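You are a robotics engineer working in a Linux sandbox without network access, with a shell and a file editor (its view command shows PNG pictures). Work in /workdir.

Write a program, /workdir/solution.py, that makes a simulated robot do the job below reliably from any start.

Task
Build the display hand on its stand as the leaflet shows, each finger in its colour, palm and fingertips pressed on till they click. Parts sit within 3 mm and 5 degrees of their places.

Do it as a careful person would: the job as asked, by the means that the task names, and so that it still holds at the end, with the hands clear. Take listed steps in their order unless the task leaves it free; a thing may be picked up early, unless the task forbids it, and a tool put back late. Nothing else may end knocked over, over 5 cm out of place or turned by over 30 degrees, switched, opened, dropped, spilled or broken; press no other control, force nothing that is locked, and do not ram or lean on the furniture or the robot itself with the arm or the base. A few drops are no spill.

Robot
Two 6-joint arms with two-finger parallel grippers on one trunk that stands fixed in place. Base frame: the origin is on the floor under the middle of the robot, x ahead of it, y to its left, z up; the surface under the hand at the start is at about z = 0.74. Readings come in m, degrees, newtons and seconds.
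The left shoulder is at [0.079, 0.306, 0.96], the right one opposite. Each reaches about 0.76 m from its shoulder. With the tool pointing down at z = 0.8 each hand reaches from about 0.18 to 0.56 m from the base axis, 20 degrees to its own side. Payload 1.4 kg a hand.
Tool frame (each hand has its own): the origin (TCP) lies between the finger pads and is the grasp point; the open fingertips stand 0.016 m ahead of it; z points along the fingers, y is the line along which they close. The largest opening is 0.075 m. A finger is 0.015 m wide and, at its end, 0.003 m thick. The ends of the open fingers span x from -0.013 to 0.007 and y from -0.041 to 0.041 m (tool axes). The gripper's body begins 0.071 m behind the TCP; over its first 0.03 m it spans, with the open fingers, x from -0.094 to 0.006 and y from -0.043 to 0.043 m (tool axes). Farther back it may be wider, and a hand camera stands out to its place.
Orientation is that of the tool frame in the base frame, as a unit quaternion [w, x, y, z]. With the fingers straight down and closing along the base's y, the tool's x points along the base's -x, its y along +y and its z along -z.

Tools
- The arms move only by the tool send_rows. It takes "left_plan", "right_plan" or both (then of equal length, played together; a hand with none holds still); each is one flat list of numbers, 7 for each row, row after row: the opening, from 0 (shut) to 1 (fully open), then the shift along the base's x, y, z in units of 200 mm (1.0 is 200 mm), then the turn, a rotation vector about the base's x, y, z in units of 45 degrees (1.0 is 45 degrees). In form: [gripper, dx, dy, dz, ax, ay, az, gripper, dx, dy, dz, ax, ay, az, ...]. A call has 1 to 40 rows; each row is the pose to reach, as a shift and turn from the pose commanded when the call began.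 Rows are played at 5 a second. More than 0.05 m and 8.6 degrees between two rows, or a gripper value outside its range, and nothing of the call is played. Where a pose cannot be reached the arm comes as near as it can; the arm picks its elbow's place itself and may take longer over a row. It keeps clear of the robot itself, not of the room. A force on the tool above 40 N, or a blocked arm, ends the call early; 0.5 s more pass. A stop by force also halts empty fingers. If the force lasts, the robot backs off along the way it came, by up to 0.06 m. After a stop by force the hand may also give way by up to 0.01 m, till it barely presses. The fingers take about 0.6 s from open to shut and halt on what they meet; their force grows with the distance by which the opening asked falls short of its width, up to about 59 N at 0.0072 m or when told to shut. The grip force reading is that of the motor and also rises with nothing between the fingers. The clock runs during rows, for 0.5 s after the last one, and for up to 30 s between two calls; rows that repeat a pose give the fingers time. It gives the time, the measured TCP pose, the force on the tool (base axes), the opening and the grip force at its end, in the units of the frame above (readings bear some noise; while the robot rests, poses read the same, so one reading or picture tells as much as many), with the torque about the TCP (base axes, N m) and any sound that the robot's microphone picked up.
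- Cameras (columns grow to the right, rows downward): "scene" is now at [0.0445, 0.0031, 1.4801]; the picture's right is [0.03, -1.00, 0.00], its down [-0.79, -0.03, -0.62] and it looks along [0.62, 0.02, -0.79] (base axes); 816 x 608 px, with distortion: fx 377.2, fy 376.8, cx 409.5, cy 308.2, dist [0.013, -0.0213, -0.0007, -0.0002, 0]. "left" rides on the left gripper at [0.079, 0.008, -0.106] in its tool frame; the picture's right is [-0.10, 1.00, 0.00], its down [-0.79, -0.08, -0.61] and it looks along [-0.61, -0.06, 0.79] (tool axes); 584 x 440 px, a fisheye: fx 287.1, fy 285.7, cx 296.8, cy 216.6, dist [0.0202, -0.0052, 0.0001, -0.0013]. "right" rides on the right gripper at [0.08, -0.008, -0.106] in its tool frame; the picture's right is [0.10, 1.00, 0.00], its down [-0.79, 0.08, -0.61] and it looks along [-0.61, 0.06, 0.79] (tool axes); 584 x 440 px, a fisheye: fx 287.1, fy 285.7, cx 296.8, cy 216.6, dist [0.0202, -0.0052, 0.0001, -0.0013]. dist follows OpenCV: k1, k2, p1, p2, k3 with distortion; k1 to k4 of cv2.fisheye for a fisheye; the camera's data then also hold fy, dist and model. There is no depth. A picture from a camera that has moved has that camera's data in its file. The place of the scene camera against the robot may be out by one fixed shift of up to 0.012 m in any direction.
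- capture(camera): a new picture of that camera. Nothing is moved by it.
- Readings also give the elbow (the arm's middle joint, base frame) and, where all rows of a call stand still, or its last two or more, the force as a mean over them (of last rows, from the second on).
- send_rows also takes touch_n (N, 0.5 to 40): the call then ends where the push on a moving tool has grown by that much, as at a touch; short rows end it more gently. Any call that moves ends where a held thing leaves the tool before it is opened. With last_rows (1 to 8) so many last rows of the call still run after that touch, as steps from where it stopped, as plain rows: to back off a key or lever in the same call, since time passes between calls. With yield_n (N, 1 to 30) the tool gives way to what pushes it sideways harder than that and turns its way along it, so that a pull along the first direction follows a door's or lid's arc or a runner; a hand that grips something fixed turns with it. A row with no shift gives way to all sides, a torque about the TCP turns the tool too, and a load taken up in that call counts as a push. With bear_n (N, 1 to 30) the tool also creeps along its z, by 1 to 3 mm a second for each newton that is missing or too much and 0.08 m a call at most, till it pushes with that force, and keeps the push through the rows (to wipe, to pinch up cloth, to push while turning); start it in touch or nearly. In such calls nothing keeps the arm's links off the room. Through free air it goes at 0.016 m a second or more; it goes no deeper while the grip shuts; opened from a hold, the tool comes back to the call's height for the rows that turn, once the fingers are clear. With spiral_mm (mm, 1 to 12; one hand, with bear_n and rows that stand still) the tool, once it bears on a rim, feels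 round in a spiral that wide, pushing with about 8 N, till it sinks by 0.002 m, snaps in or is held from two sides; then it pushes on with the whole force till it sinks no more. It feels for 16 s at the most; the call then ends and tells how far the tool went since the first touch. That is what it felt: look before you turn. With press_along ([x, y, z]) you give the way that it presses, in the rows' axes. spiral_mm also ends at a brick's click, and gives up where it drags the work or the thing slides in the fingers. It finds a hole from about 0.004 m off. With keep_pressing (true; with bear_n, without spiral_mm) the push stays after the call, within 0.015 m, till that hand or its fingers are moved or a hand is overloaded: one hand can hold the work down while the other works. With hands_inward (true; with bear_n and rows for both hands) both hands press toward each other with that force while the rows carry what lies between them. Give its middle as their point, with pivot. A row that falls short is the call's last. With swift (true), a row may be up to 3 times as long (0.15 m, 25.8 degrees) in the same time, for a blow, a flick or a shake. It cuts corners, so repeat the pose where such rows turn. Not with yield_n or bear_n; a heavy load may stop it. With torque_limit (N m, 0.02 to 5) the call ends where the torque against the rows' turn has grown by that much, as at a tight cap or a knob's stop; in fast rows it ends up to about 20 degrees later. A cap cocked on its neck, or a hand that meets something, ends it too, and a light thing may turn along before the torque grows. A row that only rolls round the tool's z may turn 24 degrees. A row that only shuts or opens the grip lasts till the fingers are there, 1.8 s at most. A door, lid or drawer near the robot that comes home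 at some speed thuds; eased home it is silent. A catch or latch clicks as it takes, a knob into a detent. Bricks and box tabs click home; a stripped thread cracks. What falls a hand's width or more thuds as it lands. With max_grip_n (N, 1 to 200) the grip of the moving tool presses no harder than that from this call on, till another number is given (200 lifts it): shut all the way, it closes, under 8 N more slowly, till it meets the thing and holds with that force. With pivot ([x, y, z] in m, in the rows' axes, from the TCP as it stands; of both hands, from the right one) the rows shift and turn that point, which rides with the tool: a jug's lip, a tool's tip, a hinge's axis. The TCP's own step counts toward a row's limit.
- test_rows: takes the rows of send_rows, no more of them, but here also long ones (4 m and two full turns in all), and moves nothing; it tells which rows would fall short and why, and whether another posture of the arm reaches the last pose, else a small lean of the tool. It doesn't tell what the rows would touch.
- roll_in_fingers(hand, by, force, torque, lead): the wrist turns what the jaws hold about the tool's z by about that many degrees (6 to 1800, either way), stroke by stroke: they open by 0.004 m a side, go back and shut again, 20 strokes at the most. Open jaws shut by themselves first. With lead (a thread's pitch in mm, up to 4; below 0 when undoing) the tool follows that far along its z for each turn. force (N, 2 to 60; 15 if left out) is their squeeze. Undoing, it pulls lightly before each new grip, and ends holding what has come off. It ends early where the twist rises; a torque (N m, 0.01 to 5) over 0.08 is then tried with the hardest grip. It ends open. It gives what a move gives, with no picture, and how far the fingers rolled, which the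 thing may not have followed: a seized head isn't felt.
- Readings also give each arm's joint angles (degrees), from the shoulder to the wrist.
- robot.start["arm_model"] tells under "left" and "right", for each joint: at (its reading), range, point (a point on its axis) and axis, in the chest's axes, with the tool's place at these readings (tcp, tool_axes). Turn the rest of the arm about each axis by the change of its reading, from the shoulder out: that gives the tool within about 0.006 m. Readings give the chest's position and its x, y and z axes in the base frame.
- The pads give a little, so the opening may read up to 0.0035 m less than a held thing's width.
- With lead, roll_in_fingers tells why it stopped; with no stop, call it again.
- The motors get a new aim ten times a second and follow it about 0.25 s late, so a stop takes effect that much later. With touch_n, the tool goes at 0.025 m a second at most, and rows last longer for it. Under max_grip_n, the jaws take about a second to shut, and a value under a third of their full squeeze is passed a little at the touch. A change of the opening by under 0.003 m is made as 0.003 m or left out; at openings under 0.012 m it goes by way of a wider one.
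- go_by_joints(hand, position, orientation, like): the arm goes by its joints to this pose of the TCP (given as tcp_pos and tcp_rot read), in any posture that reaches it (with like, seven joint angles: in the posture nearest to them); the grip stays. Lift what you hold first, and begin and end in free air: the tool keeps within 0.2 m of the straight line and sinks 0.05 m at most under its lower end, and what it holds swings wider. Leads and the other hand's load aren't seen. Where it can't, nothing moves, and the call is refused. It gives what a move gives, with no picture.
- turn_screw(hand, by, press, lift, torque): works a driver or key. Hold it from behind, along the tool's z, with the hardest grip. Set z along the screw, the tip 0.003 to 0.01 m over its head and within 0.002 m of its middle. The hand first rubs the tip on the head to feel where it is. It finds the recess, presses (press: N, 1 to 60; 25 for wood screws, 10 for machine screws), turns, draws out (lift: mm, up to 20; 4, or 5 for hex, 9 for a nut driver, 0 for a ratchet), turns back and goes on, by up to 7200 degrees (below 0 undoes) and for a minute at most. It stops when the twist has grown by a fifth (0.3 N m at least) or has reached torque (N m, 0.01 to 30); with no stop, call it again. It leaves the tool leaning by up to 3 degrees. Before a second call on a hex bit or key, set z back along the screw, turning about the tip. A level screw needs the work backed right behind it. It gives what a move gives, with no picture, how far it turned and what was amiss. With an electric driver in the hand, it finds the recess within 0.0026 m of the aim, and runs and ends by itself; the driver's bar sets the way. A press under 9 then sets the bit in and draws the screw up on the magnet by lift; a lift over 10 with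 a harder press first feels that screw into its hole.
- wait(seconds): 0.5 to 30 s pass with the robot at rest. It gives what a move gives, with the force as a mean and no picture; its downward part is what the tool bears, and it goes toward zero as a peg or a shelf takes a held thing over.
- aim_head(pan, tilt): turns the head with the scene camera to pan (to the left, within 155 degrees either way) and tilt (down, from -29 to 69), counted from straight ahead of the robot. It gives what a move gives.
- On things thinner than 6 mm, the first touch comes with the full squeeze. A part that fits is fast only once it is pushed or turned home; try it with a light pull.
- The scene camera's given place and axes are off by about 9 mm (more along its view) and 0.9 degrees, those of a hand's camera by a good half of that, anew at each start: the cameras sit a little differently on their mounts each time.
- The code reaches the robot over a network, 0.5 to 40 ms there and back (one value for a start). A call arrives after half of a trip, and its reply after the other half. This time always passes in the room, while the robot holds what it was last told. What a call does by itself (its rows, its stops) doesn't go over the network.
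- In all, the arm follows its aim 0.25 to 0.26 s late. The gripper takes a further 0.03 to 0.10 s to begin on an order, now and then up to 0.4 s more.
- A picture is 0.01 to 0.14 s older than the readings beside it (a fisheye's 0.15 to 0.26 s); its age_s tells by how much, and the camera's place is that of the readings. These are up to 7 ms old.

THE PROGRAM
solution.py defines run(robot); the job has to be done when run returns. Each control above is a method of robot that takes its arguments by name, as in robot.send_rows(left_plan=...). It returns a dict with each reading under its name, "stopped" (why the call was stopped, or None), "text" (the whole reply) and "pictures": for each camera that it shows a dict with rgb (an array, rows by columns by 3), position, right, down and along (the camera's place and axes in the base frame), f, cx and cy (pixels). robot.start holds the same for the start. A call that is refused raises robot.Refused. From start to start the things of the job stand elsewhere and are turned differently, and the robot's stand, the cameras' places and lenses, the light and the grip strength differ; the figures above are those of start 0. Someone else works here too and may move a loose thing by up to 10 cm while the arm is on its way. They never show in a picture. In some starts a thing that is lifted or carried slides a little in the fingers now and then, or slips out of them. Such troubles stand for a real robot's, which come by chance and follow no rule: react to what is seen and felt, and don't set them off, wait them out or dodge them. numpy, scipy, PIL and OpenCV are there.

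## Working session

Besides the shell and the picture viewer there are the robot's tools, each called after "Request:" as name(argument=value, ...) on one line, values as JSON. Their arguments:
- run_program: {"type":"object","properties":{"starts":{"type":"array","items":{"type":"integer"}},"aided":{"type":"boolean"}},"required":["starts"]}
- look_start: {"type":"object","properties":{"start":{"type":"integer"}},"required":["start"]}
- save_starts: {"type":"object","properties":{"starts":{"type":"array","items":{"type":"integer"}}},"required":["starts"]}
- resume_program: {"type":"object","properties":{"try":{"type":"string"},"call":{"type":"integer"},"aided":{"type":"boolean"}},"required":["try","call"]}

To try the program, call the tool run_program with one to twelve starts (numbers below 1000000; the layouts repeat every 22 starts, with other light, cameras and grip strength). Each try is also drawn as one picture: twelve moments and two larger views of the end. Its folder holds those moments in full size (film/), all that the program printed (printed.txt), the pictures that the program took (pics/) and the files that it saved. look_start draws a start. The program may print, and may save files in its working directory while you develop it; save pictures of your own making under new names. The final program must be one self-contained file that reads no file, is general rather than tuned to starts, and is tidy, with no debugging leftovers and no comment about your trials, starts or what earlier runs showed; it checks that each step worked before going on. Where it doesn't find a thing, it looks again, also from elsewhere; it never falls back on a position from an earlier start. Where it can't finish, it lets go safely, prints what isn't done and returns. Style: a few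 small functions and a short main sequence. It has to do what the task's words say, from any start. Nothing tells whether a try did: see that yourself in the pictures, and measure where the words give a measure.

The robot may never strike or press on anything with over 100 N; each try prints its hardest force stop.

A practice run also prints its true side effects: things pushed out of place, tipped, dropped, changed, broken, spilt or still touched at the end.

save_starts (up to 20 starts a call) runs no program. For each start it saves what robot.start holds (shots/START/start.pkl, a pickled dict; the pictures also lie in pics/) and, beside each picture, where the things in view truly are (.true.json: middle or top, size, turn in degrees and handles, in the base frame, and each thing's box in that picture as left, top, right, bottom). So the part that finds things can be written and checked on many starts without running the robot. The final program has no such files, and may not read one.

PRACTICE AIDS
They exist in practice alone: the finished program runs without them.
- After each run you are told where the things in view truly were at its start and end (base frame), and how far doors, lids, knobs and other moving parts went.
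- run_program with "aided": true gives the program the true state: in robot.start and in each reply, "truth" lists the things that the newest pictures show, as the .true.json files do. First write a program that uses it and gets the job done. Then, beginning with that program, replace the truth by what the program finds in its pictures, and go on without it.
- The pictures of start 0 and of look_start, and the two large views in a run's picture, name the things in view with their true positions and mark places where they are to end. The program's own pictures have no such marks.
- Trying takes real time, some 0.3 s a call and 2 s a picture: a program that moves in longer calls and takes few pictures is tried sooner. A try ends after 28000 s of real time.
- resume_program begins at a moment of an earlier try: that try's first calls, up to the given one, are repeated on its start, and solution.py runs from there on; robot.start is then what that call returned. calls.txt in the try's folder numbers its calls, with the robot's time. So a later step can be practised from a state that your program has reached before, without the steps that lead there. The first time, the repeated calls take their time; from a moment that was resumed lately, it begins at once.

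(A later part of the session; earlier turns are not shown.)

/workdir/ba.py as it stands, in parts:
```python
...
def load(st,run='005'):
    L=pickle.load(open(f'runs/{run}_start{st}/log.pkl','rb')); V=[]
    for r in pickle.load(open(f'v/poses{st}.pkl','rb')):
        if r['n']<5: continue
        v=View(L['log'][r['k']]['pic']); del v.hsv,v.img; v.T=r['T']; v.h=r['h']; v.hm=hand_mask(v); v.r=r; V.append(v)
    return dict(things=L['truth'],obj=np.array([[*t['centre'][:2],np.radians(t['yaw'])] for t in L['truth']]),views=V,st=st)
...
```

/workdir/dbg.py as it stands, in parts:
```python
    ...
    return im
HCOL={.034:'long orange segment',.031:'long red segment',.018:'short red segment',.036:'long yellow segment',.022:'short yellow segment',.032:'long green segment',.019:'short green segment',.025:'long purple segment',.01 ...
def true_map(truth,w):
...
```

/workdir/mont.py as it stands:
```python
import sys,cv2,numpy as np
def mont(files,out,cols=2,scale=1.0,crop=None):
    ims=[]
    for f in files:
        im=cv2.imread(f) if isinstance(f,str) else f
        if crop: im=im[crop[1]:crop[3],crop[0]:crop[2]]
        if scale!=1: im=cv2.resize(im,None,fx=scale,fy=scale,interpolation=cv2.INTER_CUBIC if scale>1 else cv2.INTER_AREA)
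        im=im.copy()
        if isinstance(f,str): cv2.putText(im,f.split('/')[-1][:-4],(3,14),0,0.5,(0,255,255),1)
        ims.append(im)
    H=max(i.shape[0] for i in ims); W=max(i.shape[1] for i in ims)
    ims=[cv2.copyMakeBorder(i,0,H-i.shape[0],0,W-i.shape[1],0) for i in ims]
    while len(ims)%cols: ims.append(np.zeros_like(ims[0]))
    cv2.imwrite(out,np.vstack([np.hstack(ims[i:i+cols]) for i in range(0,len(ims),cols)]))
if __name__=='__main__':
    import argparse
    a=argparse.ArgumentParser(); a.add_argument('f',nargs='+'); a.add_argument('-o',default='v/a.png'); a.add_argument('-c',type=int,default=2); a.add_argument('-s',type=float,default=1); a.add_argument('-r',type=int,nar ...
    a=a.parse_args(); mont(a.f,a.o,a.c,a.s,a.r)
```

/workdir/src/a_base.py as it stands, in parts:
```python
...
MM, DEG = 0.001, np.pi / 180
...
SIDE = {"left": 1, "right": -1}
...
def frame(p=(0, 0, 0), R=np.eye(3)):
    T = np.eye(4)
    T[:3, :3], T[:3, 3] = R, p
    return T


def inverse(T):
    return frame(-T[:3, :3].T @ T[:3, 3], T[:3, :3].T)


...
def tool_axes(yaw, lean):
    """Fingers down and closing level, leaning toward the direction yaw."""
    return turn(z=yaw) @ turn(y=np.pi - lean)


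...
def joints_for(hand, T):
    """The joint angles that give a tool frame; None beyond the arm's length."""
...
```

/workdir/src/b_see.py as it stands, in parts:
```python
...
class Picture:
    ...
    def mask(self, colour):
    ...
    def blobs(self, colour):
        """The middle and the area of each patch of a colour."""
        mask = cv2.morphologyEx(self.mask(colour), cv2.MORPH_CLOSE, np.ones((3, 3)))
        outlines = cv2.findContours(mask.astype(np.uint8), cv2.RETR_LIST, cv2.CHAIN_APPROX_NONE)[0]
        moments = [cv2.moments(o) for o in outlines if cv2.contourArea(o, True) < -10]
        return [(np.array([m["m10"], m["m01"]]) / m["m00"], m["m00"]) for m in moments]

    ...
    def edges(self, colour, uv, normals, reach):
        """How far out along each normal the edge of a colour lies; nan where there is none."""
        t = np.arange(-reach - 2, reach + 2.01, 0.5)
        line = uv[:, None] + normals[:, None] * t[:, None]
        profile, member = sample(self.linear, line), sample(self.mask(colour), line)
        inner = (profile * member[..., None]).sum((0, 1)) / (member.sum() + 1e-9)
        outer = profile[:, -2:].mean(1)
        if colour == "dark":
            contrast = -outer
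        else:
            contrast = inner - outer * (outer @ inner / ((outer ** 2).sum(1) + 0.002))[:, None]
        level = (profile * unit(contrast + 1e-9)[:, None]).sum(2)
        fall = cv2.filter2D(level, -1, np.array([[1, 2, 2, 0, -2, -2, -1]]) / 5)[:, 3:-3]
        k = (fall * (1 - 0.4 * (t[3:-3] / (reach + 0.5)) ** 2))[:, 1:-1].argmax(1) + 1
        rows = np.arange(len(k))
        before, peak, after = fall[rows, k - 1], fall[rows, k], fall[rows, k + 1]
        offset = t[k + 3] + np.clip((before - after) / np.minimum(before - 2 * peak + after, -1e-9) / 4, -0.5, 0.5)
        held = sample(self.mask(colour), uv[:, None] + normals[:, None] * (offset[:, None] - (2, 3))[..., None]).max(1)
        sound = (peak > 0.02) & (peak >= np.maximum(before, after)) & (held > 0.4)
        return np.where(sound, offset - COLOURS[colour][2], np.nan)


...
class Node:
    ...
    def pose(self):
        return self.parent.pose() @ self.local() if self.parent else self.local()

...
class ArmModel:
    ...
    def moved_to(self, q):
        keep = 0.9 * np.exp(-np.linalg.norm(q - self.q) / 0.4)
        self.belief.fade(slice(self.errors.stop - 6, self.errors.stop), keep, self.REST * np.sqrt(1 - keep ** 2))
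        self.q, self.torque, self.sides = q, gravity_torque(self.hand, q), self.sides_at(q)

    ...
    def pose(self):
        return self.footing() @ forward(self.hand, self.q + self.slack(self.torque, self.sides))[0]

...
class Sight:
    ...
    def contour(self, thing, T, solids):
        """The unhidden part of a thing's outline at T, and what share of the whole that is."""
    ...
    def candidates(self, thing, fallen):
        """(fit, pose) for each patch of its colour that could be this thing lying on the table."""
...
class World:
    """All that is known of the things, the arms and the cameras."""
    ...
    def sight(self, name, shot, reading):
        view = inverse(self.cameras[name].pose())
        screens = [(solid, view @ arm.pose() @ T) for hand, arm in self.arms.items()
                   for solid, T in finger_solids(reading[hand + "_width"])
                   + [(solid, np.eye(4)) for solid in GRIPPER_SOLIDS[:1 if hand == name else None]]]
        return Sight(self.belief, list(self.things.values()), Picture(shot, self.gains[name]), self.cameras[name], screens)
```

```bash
        if n=='hand stand': n='stand'
        if n=='fingertip':
            c2=[x for x in w.things.values() if x.colour=='blue' and x.known]
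            n=min(c2,key=lambda x:np.linalg.norm(x.middle()-c)).name if c2 else None
        if n in w.things: out[n]=t
    return out
def centre(t):
    P=np.vstack([s.corners for s in t.solids]); return apply(t.pose(),(P.min(0)+P.max(0))/2)
def compare(truth,w):
    m={n:t for n,t in true_map(truth,w).items() if w.things[n].known}
    A=np.array([centre(w.things[n]) for n in m]); B=np.array([t['centre'] for t in m.values()])
    ok=np.linalg.norm(A-B-np.median(A-B,0),axis=1)<.025
    a,b=A[ok,:2]-A[ok,:2].mean(0),B[ok,:2]-B[ok,:2].mean(0); th=np.arctan2((a[:,0]*b[:,1]-a[:,1]*b[:,0]).sum(),(a*b).sum())
    G=frame(np.r_[B[ok,:2].mean(0),0],turn(z=th))@frame(np.r_[-A[ok,:2].mean(0),0]); e=(apply(G,A)-B)/MM; out={}
    for (n,t),x in zip(m.items(),e):
        T=G@w.things[n].pose(); y=None
        if n in('stand','palm'): y=wrap(heading(T[:3,0])-t['yaw']*DEG,np.pi if n=='stand' else 2*np.pi)/DEG
        if 'tip' in n: y=wrap(heading(T[:3,2])-t['yaw']*DEG)/DEG if abs(T[2,2])<.5 else 999
        out[n]=(x,y)
    return out,G
E
cat > t10.py <<'E'
exec(open('src/a_base.py').read()+open('src/b_see.py').read()+open('dbg.py').read())
from mont import mont
st=int(sys.argv[1]); show=list(map(int,sys.argv[2:]))
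D=pickle.load(open(f'runs/005_start{st}/log.pkl','rb')); S=pickle.load(open(f'shots/{st}/start.pkl','rb'))
t0=time.time(); w=World(S); print('init',time.time()-t0,[w.belief.x[w.cameras[h].block]*np.r_[[1000]*3,[57.3]*3] for h in SIDE])
ims=[]
for k,e in enumerate(D['log']):
    r=e.get('read',D['log'][1]['read']); c=e['cam']
    for h in SIDE: w.arms[h].moved_to(joints_for(h,tool_reading(r,h)))
    if k==0:
        for h in SIDE: w.arms[h].moved_to(joints_for(h,frame([.15,.55*SIDE[h],.98],tool_axes(60*SIDE[h]*DEG,10*DEG))))
    t0=time.time(); pre=w.arms[c].pose() if k else None; s=w.sight(c,e['pic'],r); f=s.study()
    d=(inverse(pre)@w.arms[c].pose()) if k else np.eye(4)
    if k<6 or k%4==0 or any(t.lost for t in s.things): print(k,c[0],'%.2fs'%(time.time()-t0),len(f),'min %.2f'%min(f.values(),default=0),d[:3,3]*1000,rotvec(d)/DEG,'lost',[t.name for t in s.things if t.lost or not t.known])
    if k in show: ims.append(draw(s))
    if k in(0,72): print({n[:9]:(x.round(1).tolist()[:2],None if y is None else round(y,1)) for n,(x,y) in compare(D['truth'],w)[0].items()})
for h in SIDE: print(h,w.belief.x[w.arms[h].base]*1000,'\n',w.belief.x[w.arms[h].errors].reshape(4,6)/DEG)
if ims: mont(ims,'v/a.png',2)
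E
export OMP_NUM_THREADS=1; python3 t10.py 0 0 1
```

```text
init 0.1635427474975586 [array([-4.63,  2.98,  0.83,  0.05, -0.08, -0.31]), array([ 3.07, -1.6 , -0.59,  0.07,  0.27, -0.13])]
0 s 1.52s 7 min 0.70 [0. 0. 0.] [0. 0. 0.] lost ['cuff', 'wrist ring', 'long green segment', 'short green segment', 'long purple segment', 'short purple segment', 'fingertip 1', 'fingertip 2', 'fingertip 3', 'fingertip 4', 'fingertip 5']
{'stand': ([0.5, 0.5], np.float64(-0.0)), 'long oran': ([0.1, 0.6], None), 'long red ': ([-0.5, 0.4], None), 'short red': ([0.2, 0.7], None), 'long yell': ([0.1, 1.0], None), 'short yel': ([-0.4, -2.8], None), 'palm': ([-0.0, -0.3], np.float64(-0.0))}
1 l 0.71s 1 min 0.88 [-0.37 -0.79 -3.76] [ 0.8   0.09 -0.71] lost ['cuff', 'wrist ring', 'long green segment', 'short green segment', 'long purple segment', 'short purple segment', 'fingertip 1', 'fingertip 2', 'fingertip 3', 'fingertip 4', 'fingertip 5']
2 l 0.65s 1 min 0.90 [ 0.04 -0.11 -0.84] [ 0.26  0.18 -0.35] lost ['cuff', 'wrist ring', 'long green segment', 'short green segment', 'long purple segment', 'short purple segment', 'fingertip 1', 'fingertip 2', 'fingertip 3', 'fingertip 4', 'fingertip 5']
3 l 0.43s 1 min 0.84 [ 0.86 -1.22 -2.48] [ 0.16 -0.09 -0.08] lost ['cuff', 'wrist ring', 'long green segment', 'short green segment', 'long purple segment', 'short purple segment', 'fingertip 1', 'fingertip 2', 'fingertip 3', 'fingertip 4', 'fingertip 5']
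4 l 0.36s 1 min 0.93 [ 2.12 -1.82  4.2 ] [ 0.65  0.72 -0.4 ] lost ['cuff', 'wrist ring', 'long green segment', 'short green segment', 'long purple segment', 'short purple segment', 'fingertip 1', 'fingertip 2', 'fingertip 3', 'fingertip 4', 'fingertip 5']
5 l 0.08s 1 min 0.69 [ 2.56 -2.86 -4.48] [-0.29 -0.35 -1.29] lost ['cuff', 'wrist ring', 'long green segment', 'short green segment', 'long purple segment', 'short purple segment', 'fingertip 1', 'fingertip 2', 'fingertip 3', 'fingertip 4', 'fingertip 5']
8 l 0.05s 1 min 0.43 [0.46 0.48 0.28] [-0.03 -0.06 -0.01] lost ['cuff', 'wrist ring', 'long green segment', 'short green segment', 'long purple segment', 'fingertip 1', 'fingertip 2', 'fingertip 3', 'fingertip 4', 'fingertip 5']
9 l 0.74s 1 min 0.92 [ 0.11 -0.37 -0.59] [-0.16  0.13 -0.34] lost ['cuff', 'wrist ring', 'long green segment', 'short green segment', 'long purple segment', 'short purple segment', 'fingertip 1', 'fingertip 2', 'fingertip 3', 'fingertip 4', 'fingertip 5']
10 l 0.73s 1 min 0.96 [-0.06  0.19 -0.2 ] [ 0.   -0.01 -0.05] lost ['cuff', 'wrist ring', 'long green segment', 'short green segment', 'long purple segment', 'short purple segment', 'fingertip 1', 'fingertip 2', 'fingertip 3', 'fingertip 4', 'fingertip 5']
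11 l 0.34s 1 min 0.96 [ 1.15 -0.49  0.49] [-0.09  0.01 -0.24] lost ['cuff', 'wrist ring', 'long green segment', 'short green segment', 'long purple segment', 'short purple segment', 'fingertip 1', 'fingertip 2', 'fingertip 3', 'fingertip 4', 'fingertip 5']
12 l 0.22s 0 min 0.00 [0. 0. 0.] [0. 0. 0.] lost ['cuff', 'wrist ring', 'long green segment', 'short green segment', 'long purple segment', 'short purple segment', 'fingertip 1', 'fingertip 2', 'fingertip 3', 'fingertip 4', 'fingertip 5']
13 l 0.04s 0 min 0.00 [0. 0. 0.] [0. 0. 0.] lost ['cuff', 'wrist ring', 'long green segment', 'short green segment', 'long purple segment', 'short purple segment', 'fingertip 1', 'fingertip 2', 'fingertip 3', 'fingertip 4', 'fingertip 5']
14 l 0.04s 0 min 0.00 [0. 0. 0.] [0. 0. 0.] lost ['cuff', 'wrist ring', 'long green segment', 'short green segment', 'long purple segment', 'short purple segment', 'fingertip 1', 'fingertip 2', 'fingertip 3', 'fingertip 4', 'fingertip 5']
15 l 0.60s 4 min 0.46 [-0.36 -1.22  0.94] [-0.39 -0.04  0.09] lost ['cuff', 'short green segment', 'long purple segment', 'short purple segment', 'fingertip 2', 'fingertip 3', 'fingertip 4', 'fingertip 5']
16 l 0.52s 2 min 0.50 [-0.99  0.06 -0.4 ] [ 0.17 -0.14  0.09] lost ['cuff', 'short green segment', 'long purple segment', 'short purple segment', 'fingertip 2', 'fingertip 3', 'fingertip 4', 'fingertip 5']
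17 l 0.33s 0 min 0.00 [0. 0. 0.] [0. 0. 0.] lost ['cuff', 'long green segment', 'short green segment', 'long purple segment', 'short purple segment', 'fingertip 2', 'fingertip 3', 'fingertip 4', 'fingertip 5']
18 l 0.33s 0 min 0.00 [0. 0. 0.] [0. 0. 0.] lost ['cuff', 'long green segment', 'short green segment', 'long purple segment', 'short purple segment', 'fingertip 2', 'fingertip 3', 'fingertip 4', 'fingertip 5']
19 l 0.11s 1 min 0.97 [-0.15  0.24  0.24] [-0.03  0.06 -0.01] lost ['cuff', 'long green segment', 'short green segment', 'long purple segment', 'short purple segment', 'fingertip 2', 'fingertip 3', 'fingertip 4', 'fingertip 5']
20 l 0.61s 2 min 0.40 [-0.5   0.27 -0.11] [ 0.12 -0.07 -0.05] lost ['cuff', 'long green segment', 'short green segment', 'long purple segment', 'short purple segment', 'fingertip 3', 'fingertip 4', 'fingertip 5']
21 l 0.04s 0 min 0.00 [0. 0. 0.] [0. 0. 0.] lost ['cuff', 'long green segment', 'short green segment', 'long purple segment', 'short purple segment', 'fingertip 3', 'fingertip 4', 'fingertip 5']
22 l 0.04s 0 min 0.00 [0. 0. 0.] [0. 0. 0.] lost ['cuff', 'long green segment', 'short green segment', 'long purple segment', 'short purple segment', 'fingertip 3', 'fingertip 4', 'fingertip 5']
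23 l 0.49s 2 min 0.89 [-3.35 -1.52 -0.02] [-0.09  0.07 -0.64] lost ['cuff', 'long green segment', 'short green segment', 'long purple segment', 'short purple segment', 'fingertip 2', 'fingertip 3', 'fingertip 4', 'fingertip 5']
24 l 0.60s 3 min 0.43 [0.1  1.94 1.84] [ 0.61 -0.32  0.34] lost ['cuff', 'short green segment', 'long purple segment', 'short purple segment', 'fingertip 2', 'fingertip 3', 'fingertip 4', 'fingertip 5']
25 l 0.04s 0 min 0.00 [0. 0. 0.] [0. 0. 0.] lost ['cuff', 'short green segment', 'long purple segment', 'short purple segment', 'fingertip 2', 'fingertip 3', 'fingertip 4', 'fingertip 5']
26 l 0.03s 0 min 0.00 [0. 0. 0.] [0. 0. 0.] lost ['cuff', 'short green segment', 'long purple segment', 'short purple segment', 'fingertip 2', 'fingertip 3', 'fingertip 4', 'fingertip 5']
27 l 0.03s 0 min 0.00 [0. 0. 0.] [0. 0. 0.] lost ['cuff', 'short green segment', 'long purple segment', 'short purple segment', 'fingertip 2', 'fingertip 3', 'fingertip 4', 'fingertip 5']
28 l 0.36s 1 min 0.95 [0.22 0.59 0.46] [ 0.04  0.07 -0.07] lost ['cuff', 'long green segment', 'short green segment', 'long purple segment', 'short purple segment', 'fingertip 2', 'fingertip 3', 'fingertip 4', 'fingertip 5']
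29 l 0.60s 2 min 0.52 [-0.19  0.33 -0.01] [-0.12 -0.06  0.11] lost ['cuff', 'short green segment', 'long purple segment', 'short purple segment', 'fingertip 2', 'fingertip 3', 'fingertip 4', 'fingertip 5']
30 l 0.61s 1 min 0.80 [0.05 0.04 0.01] [ 0.02  0.02 -0.01] lost ['cuff', 'long green segment', 'short green segment', 'long purple segment', 'short purple segment', 'fingertip 2', 'fingertip 3', 'fingertip 4', 'fingertip 5']
31 l 0.05s 1 min 0.98 [ 0.03 -0.22  0.04] [0.05 0.04 0.02] lost ['cuff', 'long green segment', 'short green segment', 'long purple segment', 'short purple segment', 'fingertip 2', 'fingertip 3', 'fingertip 4', 'fingertip 5']
32 l 0.60s 1 min 0.88 [-0.04  0.35  0.01] [-0.07 -0.02  0.03] lost ['cuff', 'long green segment', 'short green segment', 'long purple segment', 'short purple segment', 'fingertip 2', 'fingertip 3', 'fingertip 4', 'fingertip 5']
33 l 0.59s 1 min 0.97 [0.05 0.32 0.1 ] [-0.02  0.01 -0.01] lost ['cuff', 'long green segment', 'short green segment', 'long purple segment', 'short purple segment', 'fingertip 2', 'fingertip 3', 'fingertip 4', 'fingertip 5']
34 l 0.60s 2 min 0.54 [-0.02  0.09 -0.04] [-0.05 -0.01  0.01] lost ['cuff', 'long green segment', 'short green segment', 'long purple segment', 'fingertip 2', 'fingertip 3', 'fingertip 4', 'fingertip 5']
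35 l 0.34s 1 min 0.98 [0.05 0.19 0.17] [-0.    0.05 -0.01] lost ['cuff', 'long green segment', 'short green segment', 'long purple segment', 'fingertip 2', 'fingertip 3', 'fingertip 4', 'fingertip 5']
36 l 0.53s 3 min 0.51 [0.6  0.37 0.19] [ 0.1  -0.05 -0.14] lost ['cuff', 'short green segment', 'long purple segment', 'fingertip 2', 'fingertip 3', 'fingertip 4', 'fingertip 5']
37 r 1.10s 6 min 0.64 [ 0.39 -4.86  0.08] [-2.89 -3.41 -0.13] lost ['cuff', 'long purple segment', 'short purple segment', 'fingertip 1', 'fingertip 2', 'fingertip 3', 'fingertip 4', 'fingertip 5']
38 r 0.77s 5 min 0.64 [-0.18 -0.42  0.36] [-0.09 -0.11  0.05] lost ['cuff', 'long purple segment', 'short purple segment', 'fingertip 1', 'fingertip 2', 'fingertip 3', 'fingertip 4', 'fingertip 5']
39 r 0.08s 2 min 0.64 [-2.    0.58 -2.41] [ 0.08 -0.41 -0.07] lost ['cuff', 'long purple segment', 'short purple segment', 'fingertip 1', 'fingertip 2', 'fingertip 3', 'fingertip 4', 'fingertip 5']
40 r 0.92s 7 min 0.57 [ 1.68  0.86 -0.78] [-0.2   0.26 -0.13] lost ['cuff', 'long purple segment', 'short purple segment', 'fingertip 1', 'fingertip 2', 'fingertip 3', 'fingertip 4', 'fingertip 5']
41 r 0.15s 4 min 0.61 [-0.03  1.69 -0.15] [-0.18  0.   -0.08] lost ['cuff', 'long purple segment', 'short purple segment', 'fingertip 1', 'fingertip 2', 'fingertip 3', 'fingertip 4', 'fingertip 5']
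42 r 0.14s 4 min 0.58 [-0.14  0.04  0.  ] [0.08 0.05 0.06] lost ['cuff', 'long purple segment', 'short purple segment', 'fingertip 1', 'fingertip 2', 'fingertip 3', 'fingertip 4', 'fingertip 5']
43 r 0.18s 6 min 0.39 [1.01 0.63 0.99] [-0.11  0.24  0.12] lost ['cuff', 'long purple segment', 'fingertip 1', 'fingertip 2', 'fingertip 3', 'fingertip 4', 'fingertip 5']
44 r 0.63s 7 min 0.62 [ 0.72 -0.17  0.18] [-0.04  0.21 -0.02] lost ['cuff', 'long purple segment', 'short purple segment', 'fingertip 1', 'fingertip 2', 'fingertip 3', 'fingertip 4', 'fingertip 5']
45 r 0.65s 7 min 0.58 [-1.05 -0.5  -0.69] [ 0.06 -0.17 -0.04] lost ['cuff', 'long green segment', 'long purple segment', 'short purple segment', 'fingertip 1', 'fingertip 2', 'fingertip 3', 'fingertip 4', 'fingertip 5']
46 r 0.62s 7 min 0.61 [-0.73 -0.48 -0.36] [ 0.12 -0.12  0.07] lost ['cuff', 'long green segment', 'long purple segment', 'short purple segment', 'fingertip 1', 'fingertip 2', 'fingertip 3', 'fingertip 4', 'fingertip 5']
47 r 0.66s 7 min 0.44 [-0.29  0.11 -0.56] [-0.1  -0.08 -0.19] lost ['cuff', 'long green segment', 'short green segment', 'long purple segment', 'short purple segment', 'fingertip 1', 'fingertip 2', 'fingertip 3', 'fingertip 4', 'fingertip 5']
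48 r 0.46s 7 min 0.30 [ 0.04 -0.34 -0.27] [ 0.03  0.05 -0.07] lost ['cuff', 'long green segment', 'long purple segment', 'short purple segment', 'fingertip 1', 'fingertip 2', 'fingertip 3', 'fingertip 4', 'fingertip 5']
49 r 0.29s 6 min 0.47 [ 1.91 -0.07 -0.32] [-0.06  0.4  -0.27] lost ['cuff', 'long green segment', 'long purple segment', 'short purple segment', 'fingertip 1', 'fingertip 2', 'fingertip 3', 'fingertip 4', 'fingertip 5']
50 r 0.29s 6 min 0.53 [-1.28 -0.24 -0.  ] [ 0.03 -0.25  0.13] lost ['cuff', 'long green segment', 'long purple segment', 'short purple segment', 'fingertip 1', 'fingertip 2', 'fingertip 3', 'fingertip 4', 'fingertip 5']
51 r 0.62s 2 min 0.65 [-0.22  0.93  0.38] [-0.13  0.35 -0.12] lost ['cuff', 'long green segment', 'long purple segment', 'short purple segment', 'fingertip 1', 'fingertip 2', 'fingertip 3', 'fingertip 4', 'fingertip 5']
52 r 0.29s 5 min 0.46 [-0.07  0.47 -0.13] [-0.11 -0.04 -0.04] lost ['cuff', 'long green segment', 'long purple segment', 'short purple segment', 'fingertip 1', 'fingertip 2', 'fingertip 3', 'fingertip 4', 'fingertip 5']
53 r 0.23s 1 min 0.69 [ 0.41  0.27 -0.06] [-0.11  0.09 -0.02] lost ['cuff', 'long green segment', 'short green segment', 'long purple segment', 'short purple segment', 'fingertip 1', 'fingertip 2', 'fingertip 3', 'fingertip 4', 'fingertip 5']
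54 r 0.22s 1 min 0.86 [-0.05 -0.05  0.07] [ 0.03 -0.02 -0.01] lost ['cuff', 'long green segment', 'short green segment', 'long purple segment', 'short purple segment', 'fingertip 1', 'fingertip 2', 'fingertip 3', 'fingertip 4', 'fingertip 5']
55 r 0.50s 6 min 0.16 [0.4  0.3  0.63] [-0.03  0.12  0.05] lost ['long green segment', 'short green segment', 'long purple segment', 'short purple segment', 'fingertip 1', 'fingertip 2', 'fingertip 3', 'fingertip 4', 'fingertip 5']
56 r 0.87s 8 min 0.10 [-1.61  0.3  -0.6 ] [-0.07 -0.23 -0.23] lost ['stand', 'long green segment', 'long purple segment', 'short purple segment', 'fingertip 1', 'fingertip 2', 'fingertip 3', 'fingertip 4', 'fingertip 5']
57 r 1.22s 7 min 0.51 [ 0.89 -0.    0.07] [ 0.12  0.08 -0.1 ] lost ['stand', 'short green segment', 'long purple segment', 'short purple segment', 'fingertip 1', 'fingertip 2', 'fingertip 3', 'fingertip 4', 'fingertip 5']
58 r 1.21s 7 min 0.60 [ 0.14  0.   -0.01] [ 0.06 -0.02 -0.05] lost ['stand', 'short green segment', 'long purple segment', 'short purple segment', 'fingertip 1', 'fingertip 2', 'fingertip 3', 'fingertip 4', 'fingertip 5']
59 r 0.84s 3 min 0.50 [-1.02 -0.38 -0.08] [ 0.02 -0.15 -0.15] lost ['stand', 'long purple segment', 'short purple segment', 'fingertip 1', 'fingertip 2', 'fingertip 3', 'fingertip 4', 'fingertip 5']
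60 r 0.96s 2 min 0.58 [-0.15 -0.43 -0.24] [ 0.11  0.01 -0.12] lost ['cuff', 'long green segment', 'short green segment', 'long purple segment', 'short purple segment', 'fingertip 1', 'fingertip 2', 'fingertip 3', 'fingertip 4', 'fingertip 5']
61 r 0.44s 4 min 0.56 [0.2  0.1  0.16] [-0.02  0.07  0.03] lost ['cuff', 'long green segment', 'short green segment', 'long purple segment', 'short purple segment', 'fingertip 1', 'fingertip 2', 'fingertip 3', 'fingertip 4', 'fingertip 5']
62 r 0.33s 4 min 0.63 [ 0.17 -0.17  0.1 ] [0.03 0.05 0.01] lost ['cuff', 'long green segment', 'short green segment', 'long purple segment', 'short purple segment', 'fingertip 1', 'fingertip 2', 'fingertip 3', 'fingertip 4', 'fingertip 5']
63 r 0.81s 8 min 0.10 [-0.94  0.04 -0.36] [-0.02 -0.18 -0.1 ] lost ['long green segment', 'short green segment', 'long purple segment', 'short purple segment', 'fingertip 1', 'fingertip 2', 'fingertip 3', 'fingertip 4', 'fingertip 5']
64 r 0.52s 7 min 0.45 [ 0.97  0.05 -0.52] [0.04 0.13 0.14] lost ['cuff', 'long green segment', 'short green segment', 'long purple segment', 'short purple segment', 'fingertip 1', 'fingertip 2', 'fingertip 3', 'fingertip 4', 'fingertip 5']
65 r 0.95s 2 min 0.62 [1.49 0.42 1.35] [-0.03  0.38 -0.02] lost ['cuff', 'short green segment', 'long purple segment', 'short purple segment', 'fingertip 1', 'fingertip 2', 'fingertip 3', 'fingertip 4', 'fingertip 5']
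66 r 0.91s 2 min 0.30 [0.43 0.16 0.05] [ 0.02  0.1  -0.03] lost ['short yellow segment', 'short green segment', 'long purple segment', 'short purple segment', 'fingertip 1', 'fingertip 2', 'fingertip 3', 'fingertip 4', 'fingertip 5']
67 r 0.68s 9 min 0.46 [0.46 0.27 0.05] [-0.08  0.1  -0.01] lost ['cuff', 'long purple segment', 'short purple segment', 'fingertip 1', 'fingertip 2', 'fingertip 3', 'fingertip 4', 'fingertip 5']
68 r 0.77s 5 min 0.50 [ 0.89  0.43 -0.41] [-0.05  0.15  0.16] lost ['stand', 'cuff', 'long purple segment', 'short purple segment', 'fingertip 1', 'fingertip 2', 'fingertip 3', 'fingertip 4', 'fingertip 5']
69 r 0.89s 8 min 0.36 [-0.1  -0.15 -0.3 ] [ 0.04 -0.02  0.05] lost ['cuff', 'long purple segment', 'short purple segment', 'fingertip 1', 'fingertip 2', 'fingertip 3', 'fingertip 4', 'fingertip 5']
70 r 0.51s 8 min 0.46 [-0.19  0.29  0.03] [-0.06 -0.01  0.04] lost ['cuff', 'long purple segment', 'short purple segment', 'fingertip 1', 'fingertip 2', 'fingertip 4', 'fingertip 5']
71 r 0.90s 5 min 0.48 [ 0.46  0.24 -0.02] [-0.    0.06  0.01] lost ['stand', 'cuff', 'long green segment', 'short green segment', 'long purple segment', 'short purple segment', 'fingertip 1', 'fingertip 2', 'fingertip 4', 'fingertip 5']
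72 r 1.31s 4 min 0.51 [ 0.48  0.5  -0.12] [-0.13  0.11 -0.06] lost ['stand', 'cuff', 'short green segment', 'long purple segment', 'short purple segment', 'fingertip 1', 'fingertip 2', 'fingertip 3', 'fingertip 4', 'fingertip 5']
{'stand': ([1.0, 2.4], np.float64(0.4)), 'cuff': ([-1.6, -0.4], None), 'wrist rin': ([0.4, 0.7], None), 'long oran': ([-0.1, -1.0], None), 'long red ': ([-0.5, 0.1], None), 'short red': ([-0.0, -0.0], None), 'long yell': ([0.2, -0.4], None), 'short yel': ([-2.9, 0.3], None), 'long gree': ([-1.2, -1.0], None), 'short gre': ([-47.9, 558.5], None), 'short pur': ([-60.3, -498.3], None), 'palm': ([-0.1, 0.7], np.float64(-0.0)), 'fingertip': ([133.4, -157.7], np.float64(27.0))}
left [ -2.86   1.9   -5.2    0.64 -17.3 ] 
 [[ 0.28  0.04 -0.75  0.53  1.68 -3.29]
 [ 0.    0.04 -0.    0.06  0.19 -0.01]
 [ 0.11  0.   -0.    0.01  0.05  0.04]
 [ 0.   -0.    0.    0.    0.   -0.  ]]
right [ -7.55  -7.29  -1.05  -5.26 -10.54] 
 [[-0.79 -0.11  0.23 -1.83 -3.42 -0.95]
 [ 0.   -0.02 -0.03 -0.06  0.04 -0.02]
 [ 0.12 -0.    0.   -0.    0.1   0.03]
 [ 0.03 -0.01 -0.   -0.04 -0.12 -0.02]]
```

View /workdir/v/a.png

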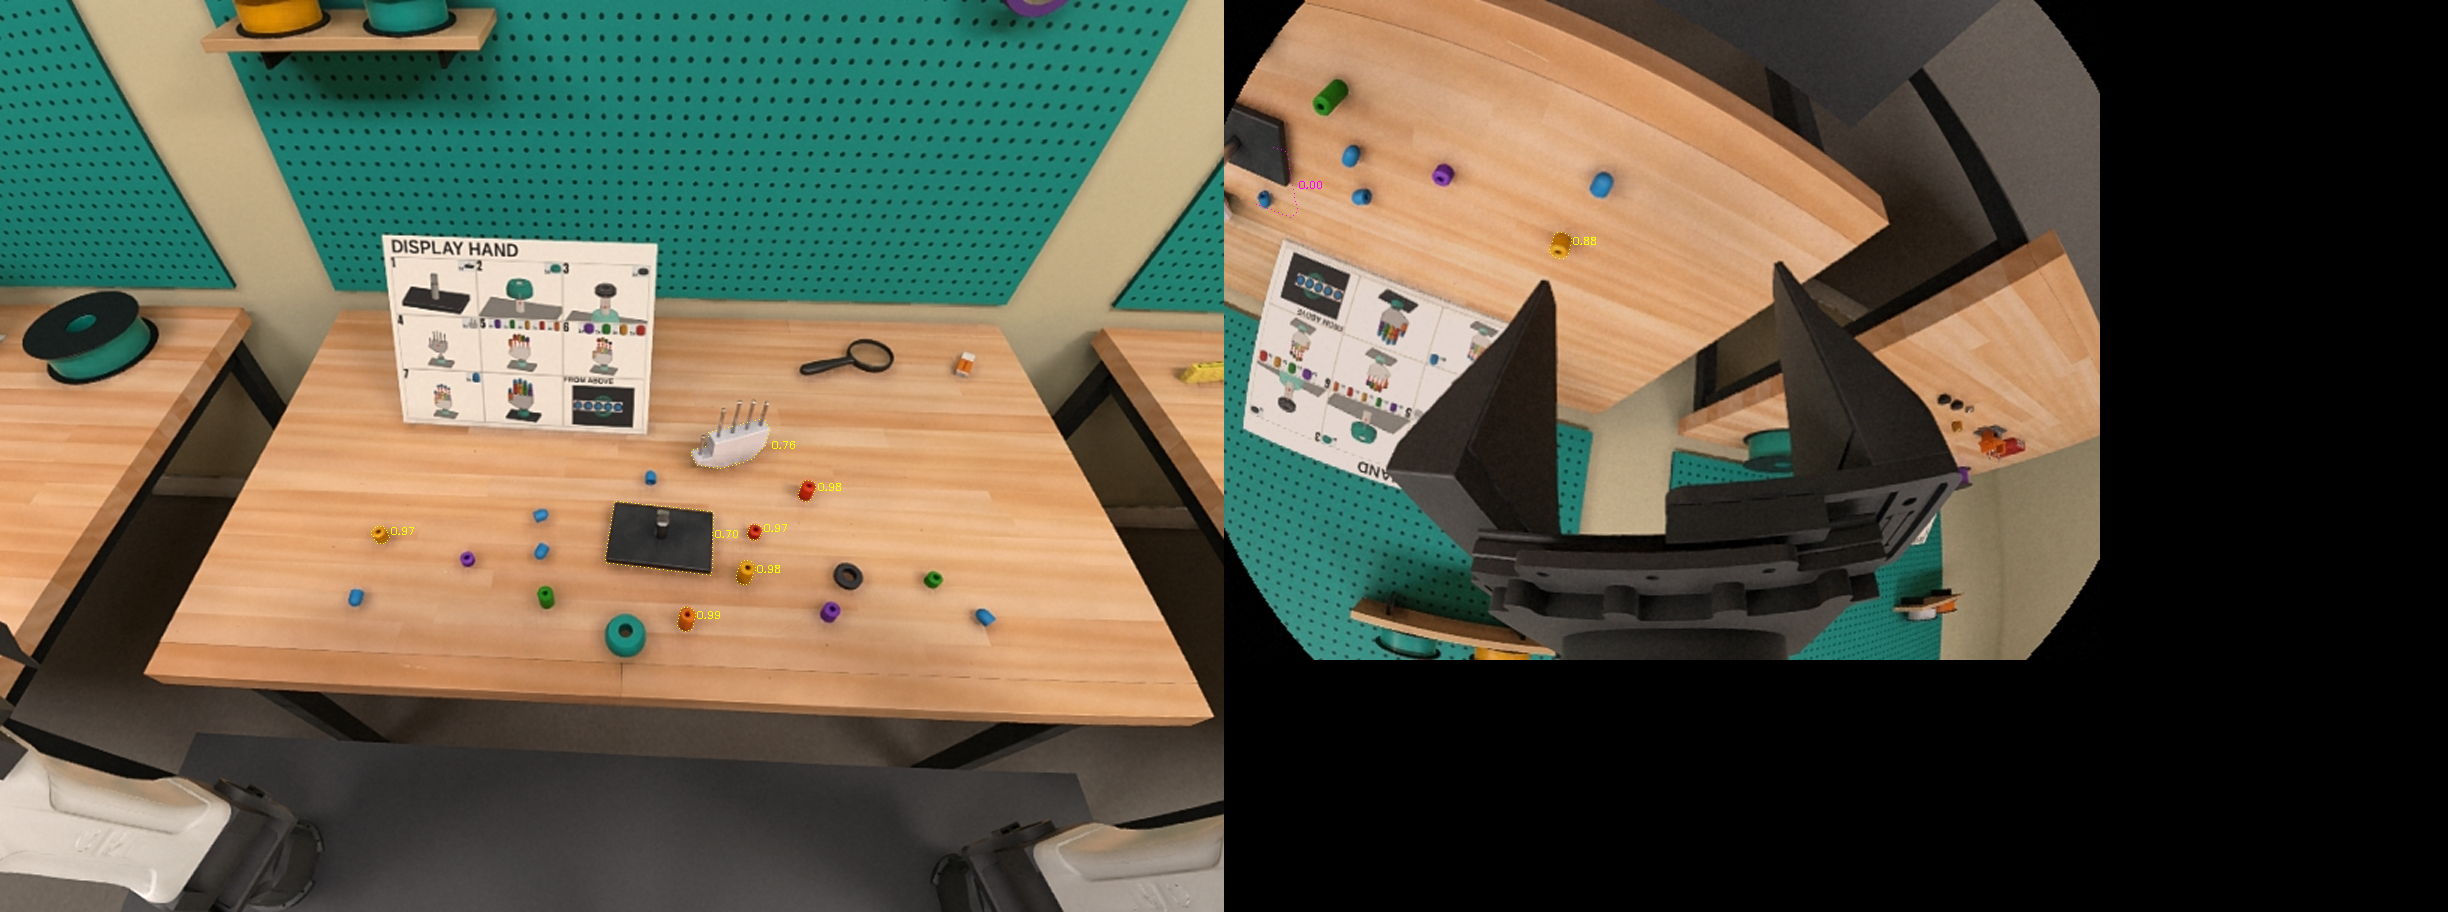

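```bash
cd /workdir; cat > t11.py <<'E'
exec(open('src/a_base.py').read()+open('src/b_see.py').read()+open('dbg.py').read())
st=0
D=pickle.load(open(f'runs/005_start{st}/log.pkl','rb')); S=pickle.load(open(f'shots/{st}/start.pkl','rb'))
w=World(S)
for h in SIDE: w.arms[h].moved_to(joints_for(h,frame([.15,.55*SIDE[h],.98],tool_axes(60*SIDE[h]*DEG,10*DEG))))
s=w.sight('scene',D['log'][0]['pic'],S)
for n in ['cuff','long red segment','long green segment','fingertip 1']:
    t=w.things[n]; print(n,[(b[0].round(),round(b[1])) for b in s.picture.blobs(t.colour)][:6]); c=s.candidates(t,False); print([(round(f,2),T[:2,3]) for f,T in c])
    for f,T in c[-1:]:
        X,uv,nn,sh=s.contour(t,inverse(s.camera.pose())@T,[]); print(s.picture.edges(t.colour,uv,nn,2))
E
OMP_NUM_THREADS=1 python3 t11.py
```

```text
cuff [(array([417., 423.]), 498), (array([ 71., 237.]), 982), (array([ 54., 215.]), 128), (array([346., 193.]), 98), (array([791., 173.]), 3567), (array([487.,  93.]), 92826)]
[(np.float64(0.3), array([ 0.33, -0.  ]))]
[  nan   nan   nan -0.93 -0.43   nan -0.41 -0.39 -0.5  -0.54   nan -0.4  -0.31 -0.02 -0.36   nan -1.05 -0.96   nan -0.44 -0.35 -0.03 -0.49 -0.4  -0.56 -0.59   nan   nan -1.02   nan   nan -0.52]
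long red segment [(array([503., 354.]), 57), (array([537., 327.]), 92)]
[(np.float64(0.46), array([ 0.49, -0.19])), (np.float64(0.9), array([ 0.57, -0.28]))]
[ 0.11  0.07  0.1   0.21  0.12 -0.04  0.11  0.2   0.23  0.06 -0.01  0.04  0.08   nan  0.15  0.14   nan  0.15  0.11 -0.02]
long green segment [(array([364., 397.]), 98), (array([622., 386.]), 72)]
[(np.float64(0.43), array([0.38, 0.11])), (np.float64(0.34), array([ 0.42, -0.43]))]
[-0.36   nan -0.17  0.05   nan   nan   nan   nan   nan   nan   nan -0.61   nan   nan   nan   nan -0.17  0.12  0.08 -0.34]
fingertip 1 [(array([656., 411.]), 53), (array([237., 398.]), 50), (array([360., 367.]), 42), (array([360., 343.]), 28), (array([433., 318.]), 26)]
[(np.float64(0.46), array([ 0.36, -0.49])), (np.float64(0.49), array([0.38, 0.37])), (np.float64(0.5), array([0.44, 0.12])), (np.float64(0.46), array([0.51, 0.12])), (np.float64(0.45), array([ 0.58, -0.04]))]
[  nan   nan  0.94  0.91 -0.1  -0.42 -0.01   nan  0.11  0.01  0.1   0.09  0.16 -0.15   nan -0.63   nan   nan  0.16  0.55]
```

```bash
cd /workdir; python3 - <<'E'
s=open('src/b_see.py').read()
s=s.replace("""        k = (fall * (1 - 0.4 * (t[3:-3] / (reach + 0.5)) ** 2))[:, 1:-1].argmax(1) + 1
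""","""        crests = fall[:, 1:-1] * (fall[:, 1:-1] >= np.maximum(fall[:, :-2], fall[:, 2:]))
        k = (crests * (1 - 0.4 * (t[4:-4] / (reach + 0.5)) ** 2)).argmax(1) + 1
""")
s=s.replace("sound = (peak > 0.02) & (peak >= np.maximum(before, after)) & (held > 0.4)","sound = (crests[rows, k - 1] > 0.02) & (held > 0.4)")
open('src/b_see.py','w').write(s)
s=open('t10.py').read()
s=s.replace("if k<6 or k%4==0 or any(t.lost for t in s.things):","if k in(0,1,2,3,37,38,39) or k%12==0 or any(t.lost for t in s.things):").replace("[t.name for t in s.things if t.lost or not t.known]","[t.name[:11] for t in s.things if t.lost or not t.known][:3]").replace("round(y,1)","round(float(y),1)")
open('t10.py','w').write(s)
E
export OMP_NUM_THREADS=1; python3 t10.py 0 | head -40
```

```text
init 0.16796398162841797 [array([-4.6 ,  3.01,  0.92,  0.07, -0.11, -0.31]), array([ 3.05, -1.73, -0.59,  0.05,  0.28, -0.18])]
0 s 1.60s 13 min 0.21 [0. 0. 0.] [0. 0. 0.] lost ['cuff', 'wrist ring', 'long green ']
{'stand': ([-12.3, 1.5], 0.2), 'long oran': ([0.9, -0.5], None), 'long red ': ([1.6, 0.1], None), 'short red': ([1.8, 0.1], None), 'long yell': ([1.5, -0.0], None), 'short yel': ([-1.7, -0.9], None), 'short gre': ([-44.8, 533.9], None), 'palm': ([1.6, 0.1], 0.3), 'fingertip': ([4.1, -1.1], 172.0)}
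1 l 0.41s 5 min 0.45 [-7.12 -3.83 -1.28] [ 1.37 -0.75 -4.09] lost ['cuff', 'wrist ring', 'long purple']
2 l 0.41s 4 min 0.34 [-1.79 -5.34  3.57] [0.95 0.42 0.79] lost ['cuff', 'wrist ring', 'long green ']
3 l 0.22s 3 min 0.57 [ 0.95 -2.54 -2.98] [-0.6  -0.26  0.26] lost ['cuff', 'wrist ring', 'long green ']
4 l 0.19s 2 min 0.64 [-1.27  0.03 -2.48] [-0.52 -0.21  0.11] lost ['cuff', 'wrist ring', 'long green ']
5 l 0.06s 0 min 0.00 [0. 0. 0.] [0. 0. 0.] lost ['cuff', 'wrist ring', 'long green ']
6 l 0.06s 0 min 0.00 [0. 0. 0.] [0. 0. 0.] lost ['cuff', 'wrist ring', 'long green ']
7 l 0.06s 0 min 0.00 [0. 0. 0.] [0. 0. 0.] lost ['cuff', 'wrist ring', 'long green ']
8 l 0.05s 1 min 0.40 [ 0.36  0.28 -0.14] [ 0.   -0.09 -0.06] lost ['cuff', 'wrist ring', 'long green ']
9 l 0.43s 5 min 0.14 [-1.76  1.08  0.16] [0.73 0.3  0.52] lost ['wrist ring', 'long green ', 'short purpl']
10 l 0.57s 6 min 0.17 [-1.34  1.67 -0.2 ] [0.21 0.12 0.2 ] lost ['wrist ring', 'short green', 'short purpl']
11 l 0.14s 2 min 0.80 [ 3.33 -2.85 -1.  ] [-0.19 -0.27  0.01] lost ['wrist ring', 'short green', 'short purpl']
12 l 0.06s 2 min 0.56 [1.94 2.28 2.56] [-0.36  0.18 -0.19] lost ['wrist ring', 'short green']
13 l 0.03s 0 min 0.00 [0. 0. 0.] [0. 0. 0.] lost ['wrist ring', 'short green']
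14 l 0.03s 0 min 0.00 [0. 0. 0.] [0. 0. 0.] lost ['wrist ring', 'short green']
15 l 0.37s 7 min 0.43 [ 0.84 -1.22 -0.98] [ 0.33  0.13 -0.04] lost ['fingertip 4']
16 l 0.35s 4 min 0.52 [ 1.58 -0.76 -1.83] [0.92 0.54 0.68] lost ['short purpl']
17 l 0.10s 4 min 0.48 [-0.21  0.21  0.16] [ 0.14 -0.22 -0.4 ] lost ['short purpl']
18 l 0.24s 1 min 0.49 [0.54 0.12 0.49] [0.11 0.04 0.23] lost ['short purpl', 'fingertip 4', 'fingertip 5']
19 l 0.04s 1 min 0.95 [ 0.1  -0.32 -0.13] [ 0.05 -0.   -0.05] lost ['short purpl', 'fingertip 4', 'fingertip 5']
20 l 0.37s 4 min 0.58 [ 0.86 -0.86  0.16] [ 0.23 -0.15 -0.08] lost ['fingertip 4']
21 l 0.03s 0 min 0.00 [0. 0. 0.] [0. 0. 0.] lost ['fingertip 4']
22 l 0.03s 0 min 0.00 [0. 0. 0.] [0. 0. 0.] lost ['fingertip 4']
24 l 0.45s 5 min 0.53 [ 0.44 -0.68 -0.17] [0.21 0.18 0.11] lost []
28 l 0.32s 4 min 0.17 [-0.31 -0.6  -0.63] [ 0.05 -0.13  0.05] lost ['fingertip 4']
29 l 0.21s 3 min 0.52 [0.43 0.16 0.22] [-0.01  0.01  0.01] lost ['fingertip 4']
30 l 0.21s 3 min 0.54 [ 0.31 -0.26  0.14] [ 0.02 -0.02 -0.03] lost ['fingertip 4']
31 l 0.04s 1 min 0.93 [ 0.22 -0.51 -0.06] [ 0.1   0.05 -0.01] lost ['fingertip 4']
32 l 0.20s 3 min 0.56 [ 0.15 -0.47  0.11] [ 0.   -0.03  0.05] lost ['fingertip 4']
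33 l 0.20s 2 min 0.64 [ 0.24  0.7  -0.02] [-0.08  0.05  0.08] lost ['fingertip 4']
34 l 0.23s 2 min 0.67 [-0.59 -0.25  0.11] [ 0.07 -0.1   0.01] lost ['fingertip 4']
35 l 0.15s 3 min 0.46 [-0.08 -0.73  0.4 ] [-0.18  0.18 -0.2 ] lost ['fingertip 4']
36 l 0.20s 6 min 0.28 [0.17 0.34 0.51] [-0.03 -0.09  0.07] lost []
37 r 0.52s 9 min 0.14 [-0.24 -5.06 -3.64] [-2.51 -3.12  0.96] lost ['short purpl']
38 r 0.29s 8 min 0.15 [-0.33 -1.01  0.85] [-0.22 -0.12 -0.03] lost ['short purpl', 'fingertip 1']
39 r 0.06s 2 min 0.76 [-3.06 -1.34 -1.84] [-0.04 -0.63 -0.19] lost ['short purpl', 'fingertip 1']
40 r 0.29s 8 min 0.12 [ 2.33  1.08 -0.3 ] [-0.29  0.3  -0.14] lost ['long purple', 'short purpl', 'fingertip 1']
41 r 0.12s 4 min 0.62 [0.37 1.84 0.14] [-0.22  0.05 -0.16] lost ['long purple', 'short purpl', 'fingertip 1']
```

```bash
cd /workdir; cat > t11.py <<'E'
exec(open('src/a_base.py').read()+open('src/b_see.py').read()+open('dbg.py').read())
from mont import mont
st=0
D=pickle.load(open(f'runs/005_start{st}/log.pkl','rb')); S=pickle.load(open(f'shots/{st}/start.pkl','rb'))
w=World(S)
for h in SIDE: w.arms[h].moved_to(joints_for(h,frame([.15,.55*SIDE[h],.98],tool_axes(60*SIDE[h]*DEG,10*DEG))))
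s=w.sight('scene',D['log'][0]['pic'],S); p=s.picture
print((p.rgb[423,398:412]*255).astype(int).T); print(np.array([h[423,398:412] for h in p.hsv]))
t=w.things['cuff']; f,T=s.candidates(t,False)[0]
X,uv,nn,sh=s.contour(t,inverse(s.camera.pose())@T,[])
im=cv2.resize(np.clip(p.rgb[...,::-1]*255,0,255).astype(np.uint8),None,fx=8,fy=8,interpolation=0)
for u in uv: cv2.circle(im,tuple(map(int,np.round((u+.5)*8-.5))),1,(0,255,255),-1)
m=cv2.resize((p.mask('teal')+p.mask('green')+p.mask('blue'))*255,None,fx=8,fy=8,interpolation=0).astype(np.uint8)
mont([im[8*355:8*445,8*345:8*440],np.dstack([m]*3)[8*355:8*445,8*345:8*440]],'v/a.png',2)
E
OMP_NUM_THREADS=1 python3 t11.py
```

```text
[[181 172 171 166 149  92  43  26  39  36  30  30  30  36]
 [131 125 125 126 125 102  92 105 135 142 140 141 139 136]
 [ 96  90  90  92  96  80  75  91 123 129 127 126 124 124]]
[[ 25.33  25.67  26.14  27.96  35.34  89.78 157.93 168.76 171.84 172.65 172.66 172.32 172.2  171.93]
 [  0.47   0.48   0.47   0.44   0.35   0.21   0.48   0.7    0.73   0.75   0.78   0.78   0.77   0.72]
 [  0.71   0.68   0.67   0.64   0.55   0.41   0.38   0.43   0.51   0.55   0.55   0.55   0.55   0.53]]
```

View /workdir/v/a.png

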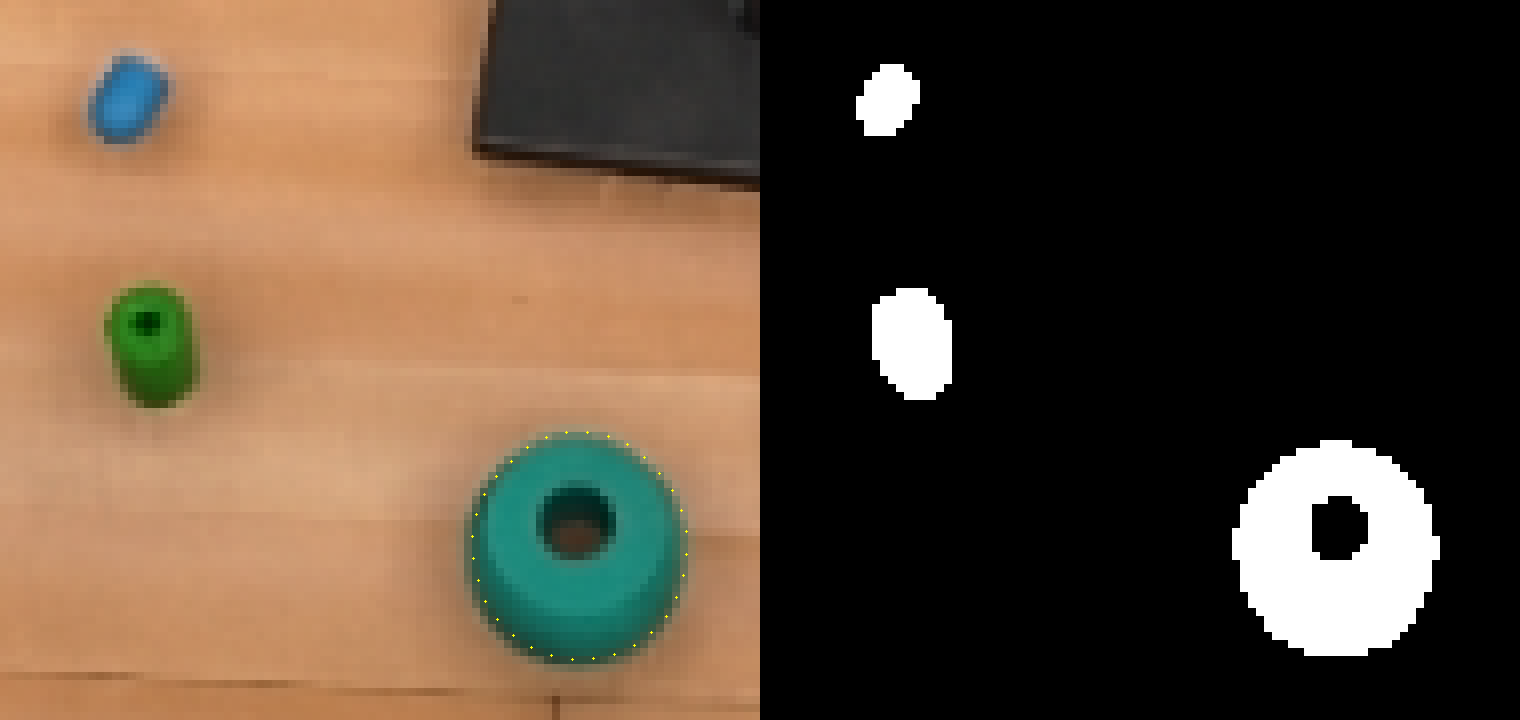

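```bash
cd /workdir; cat >> t11.py <<'E'
self=p;colour='teal';normals=nn;reach=2
import textwrap
src=open('src/b_see.py').read(); src=src[src.index("        t = np.arange(-reach - 2"):src.index("        return np.where(sound")]
exec(textwrap.dedent(src))
print(inner); print(level[:3]); print(fall[:3]); print(offset[:12],held[:12])
E
OMP_NUM_THREADS=1 python3 t11.py | tail -9
```

```text
 [  0.71   0.68   0.67   0.64   0.55   0.41   0.38   0.43   0.51   0.55   0.55   0.55   0.55   0.53]]
[0.06 0.34 0.28]
[[0.4  0.38 0.35 0.31 0.28 0.25 0.21 0.17 0.14 0.1  0.06 0.03 0.02 0.01 0.01 0.   0.  ]
 [0.38 0.34 0.31 0.28 0.26 0.22 0.19 0.16 0.13 0.1  0.07 0.05 0.02 0.01 0.01 0.   0.  ]
 [0.32 0.3  0.28 0.27 0.24 0.21 0.18 0.16 0.13 0.1  0.08 0.05 0.02 0.01 0.01 0.   0.  ]]
[[0.12 0.12 0.12 0.13 0.13 0.13 0.12 0.1  0.08 0.05 0.03]
 [0.11 0.11 0.11 0.11 0.11 0.11 0.1  0.09 0.08 0.06 0.04]
 [0.08 0.09 0.1  0.1  0.1  0.1  0.1  0.09 0.08 0.06 0.04]]
[-0.35 -0.93  0.26 -1.18 -0.47 -0.47 -0.51 -0.58 -0.67 -0.68 -0.72 -0.52] [1. 1. 1. 1. 1. 1. 1. 1. 1. 1. 1. 1.]
```

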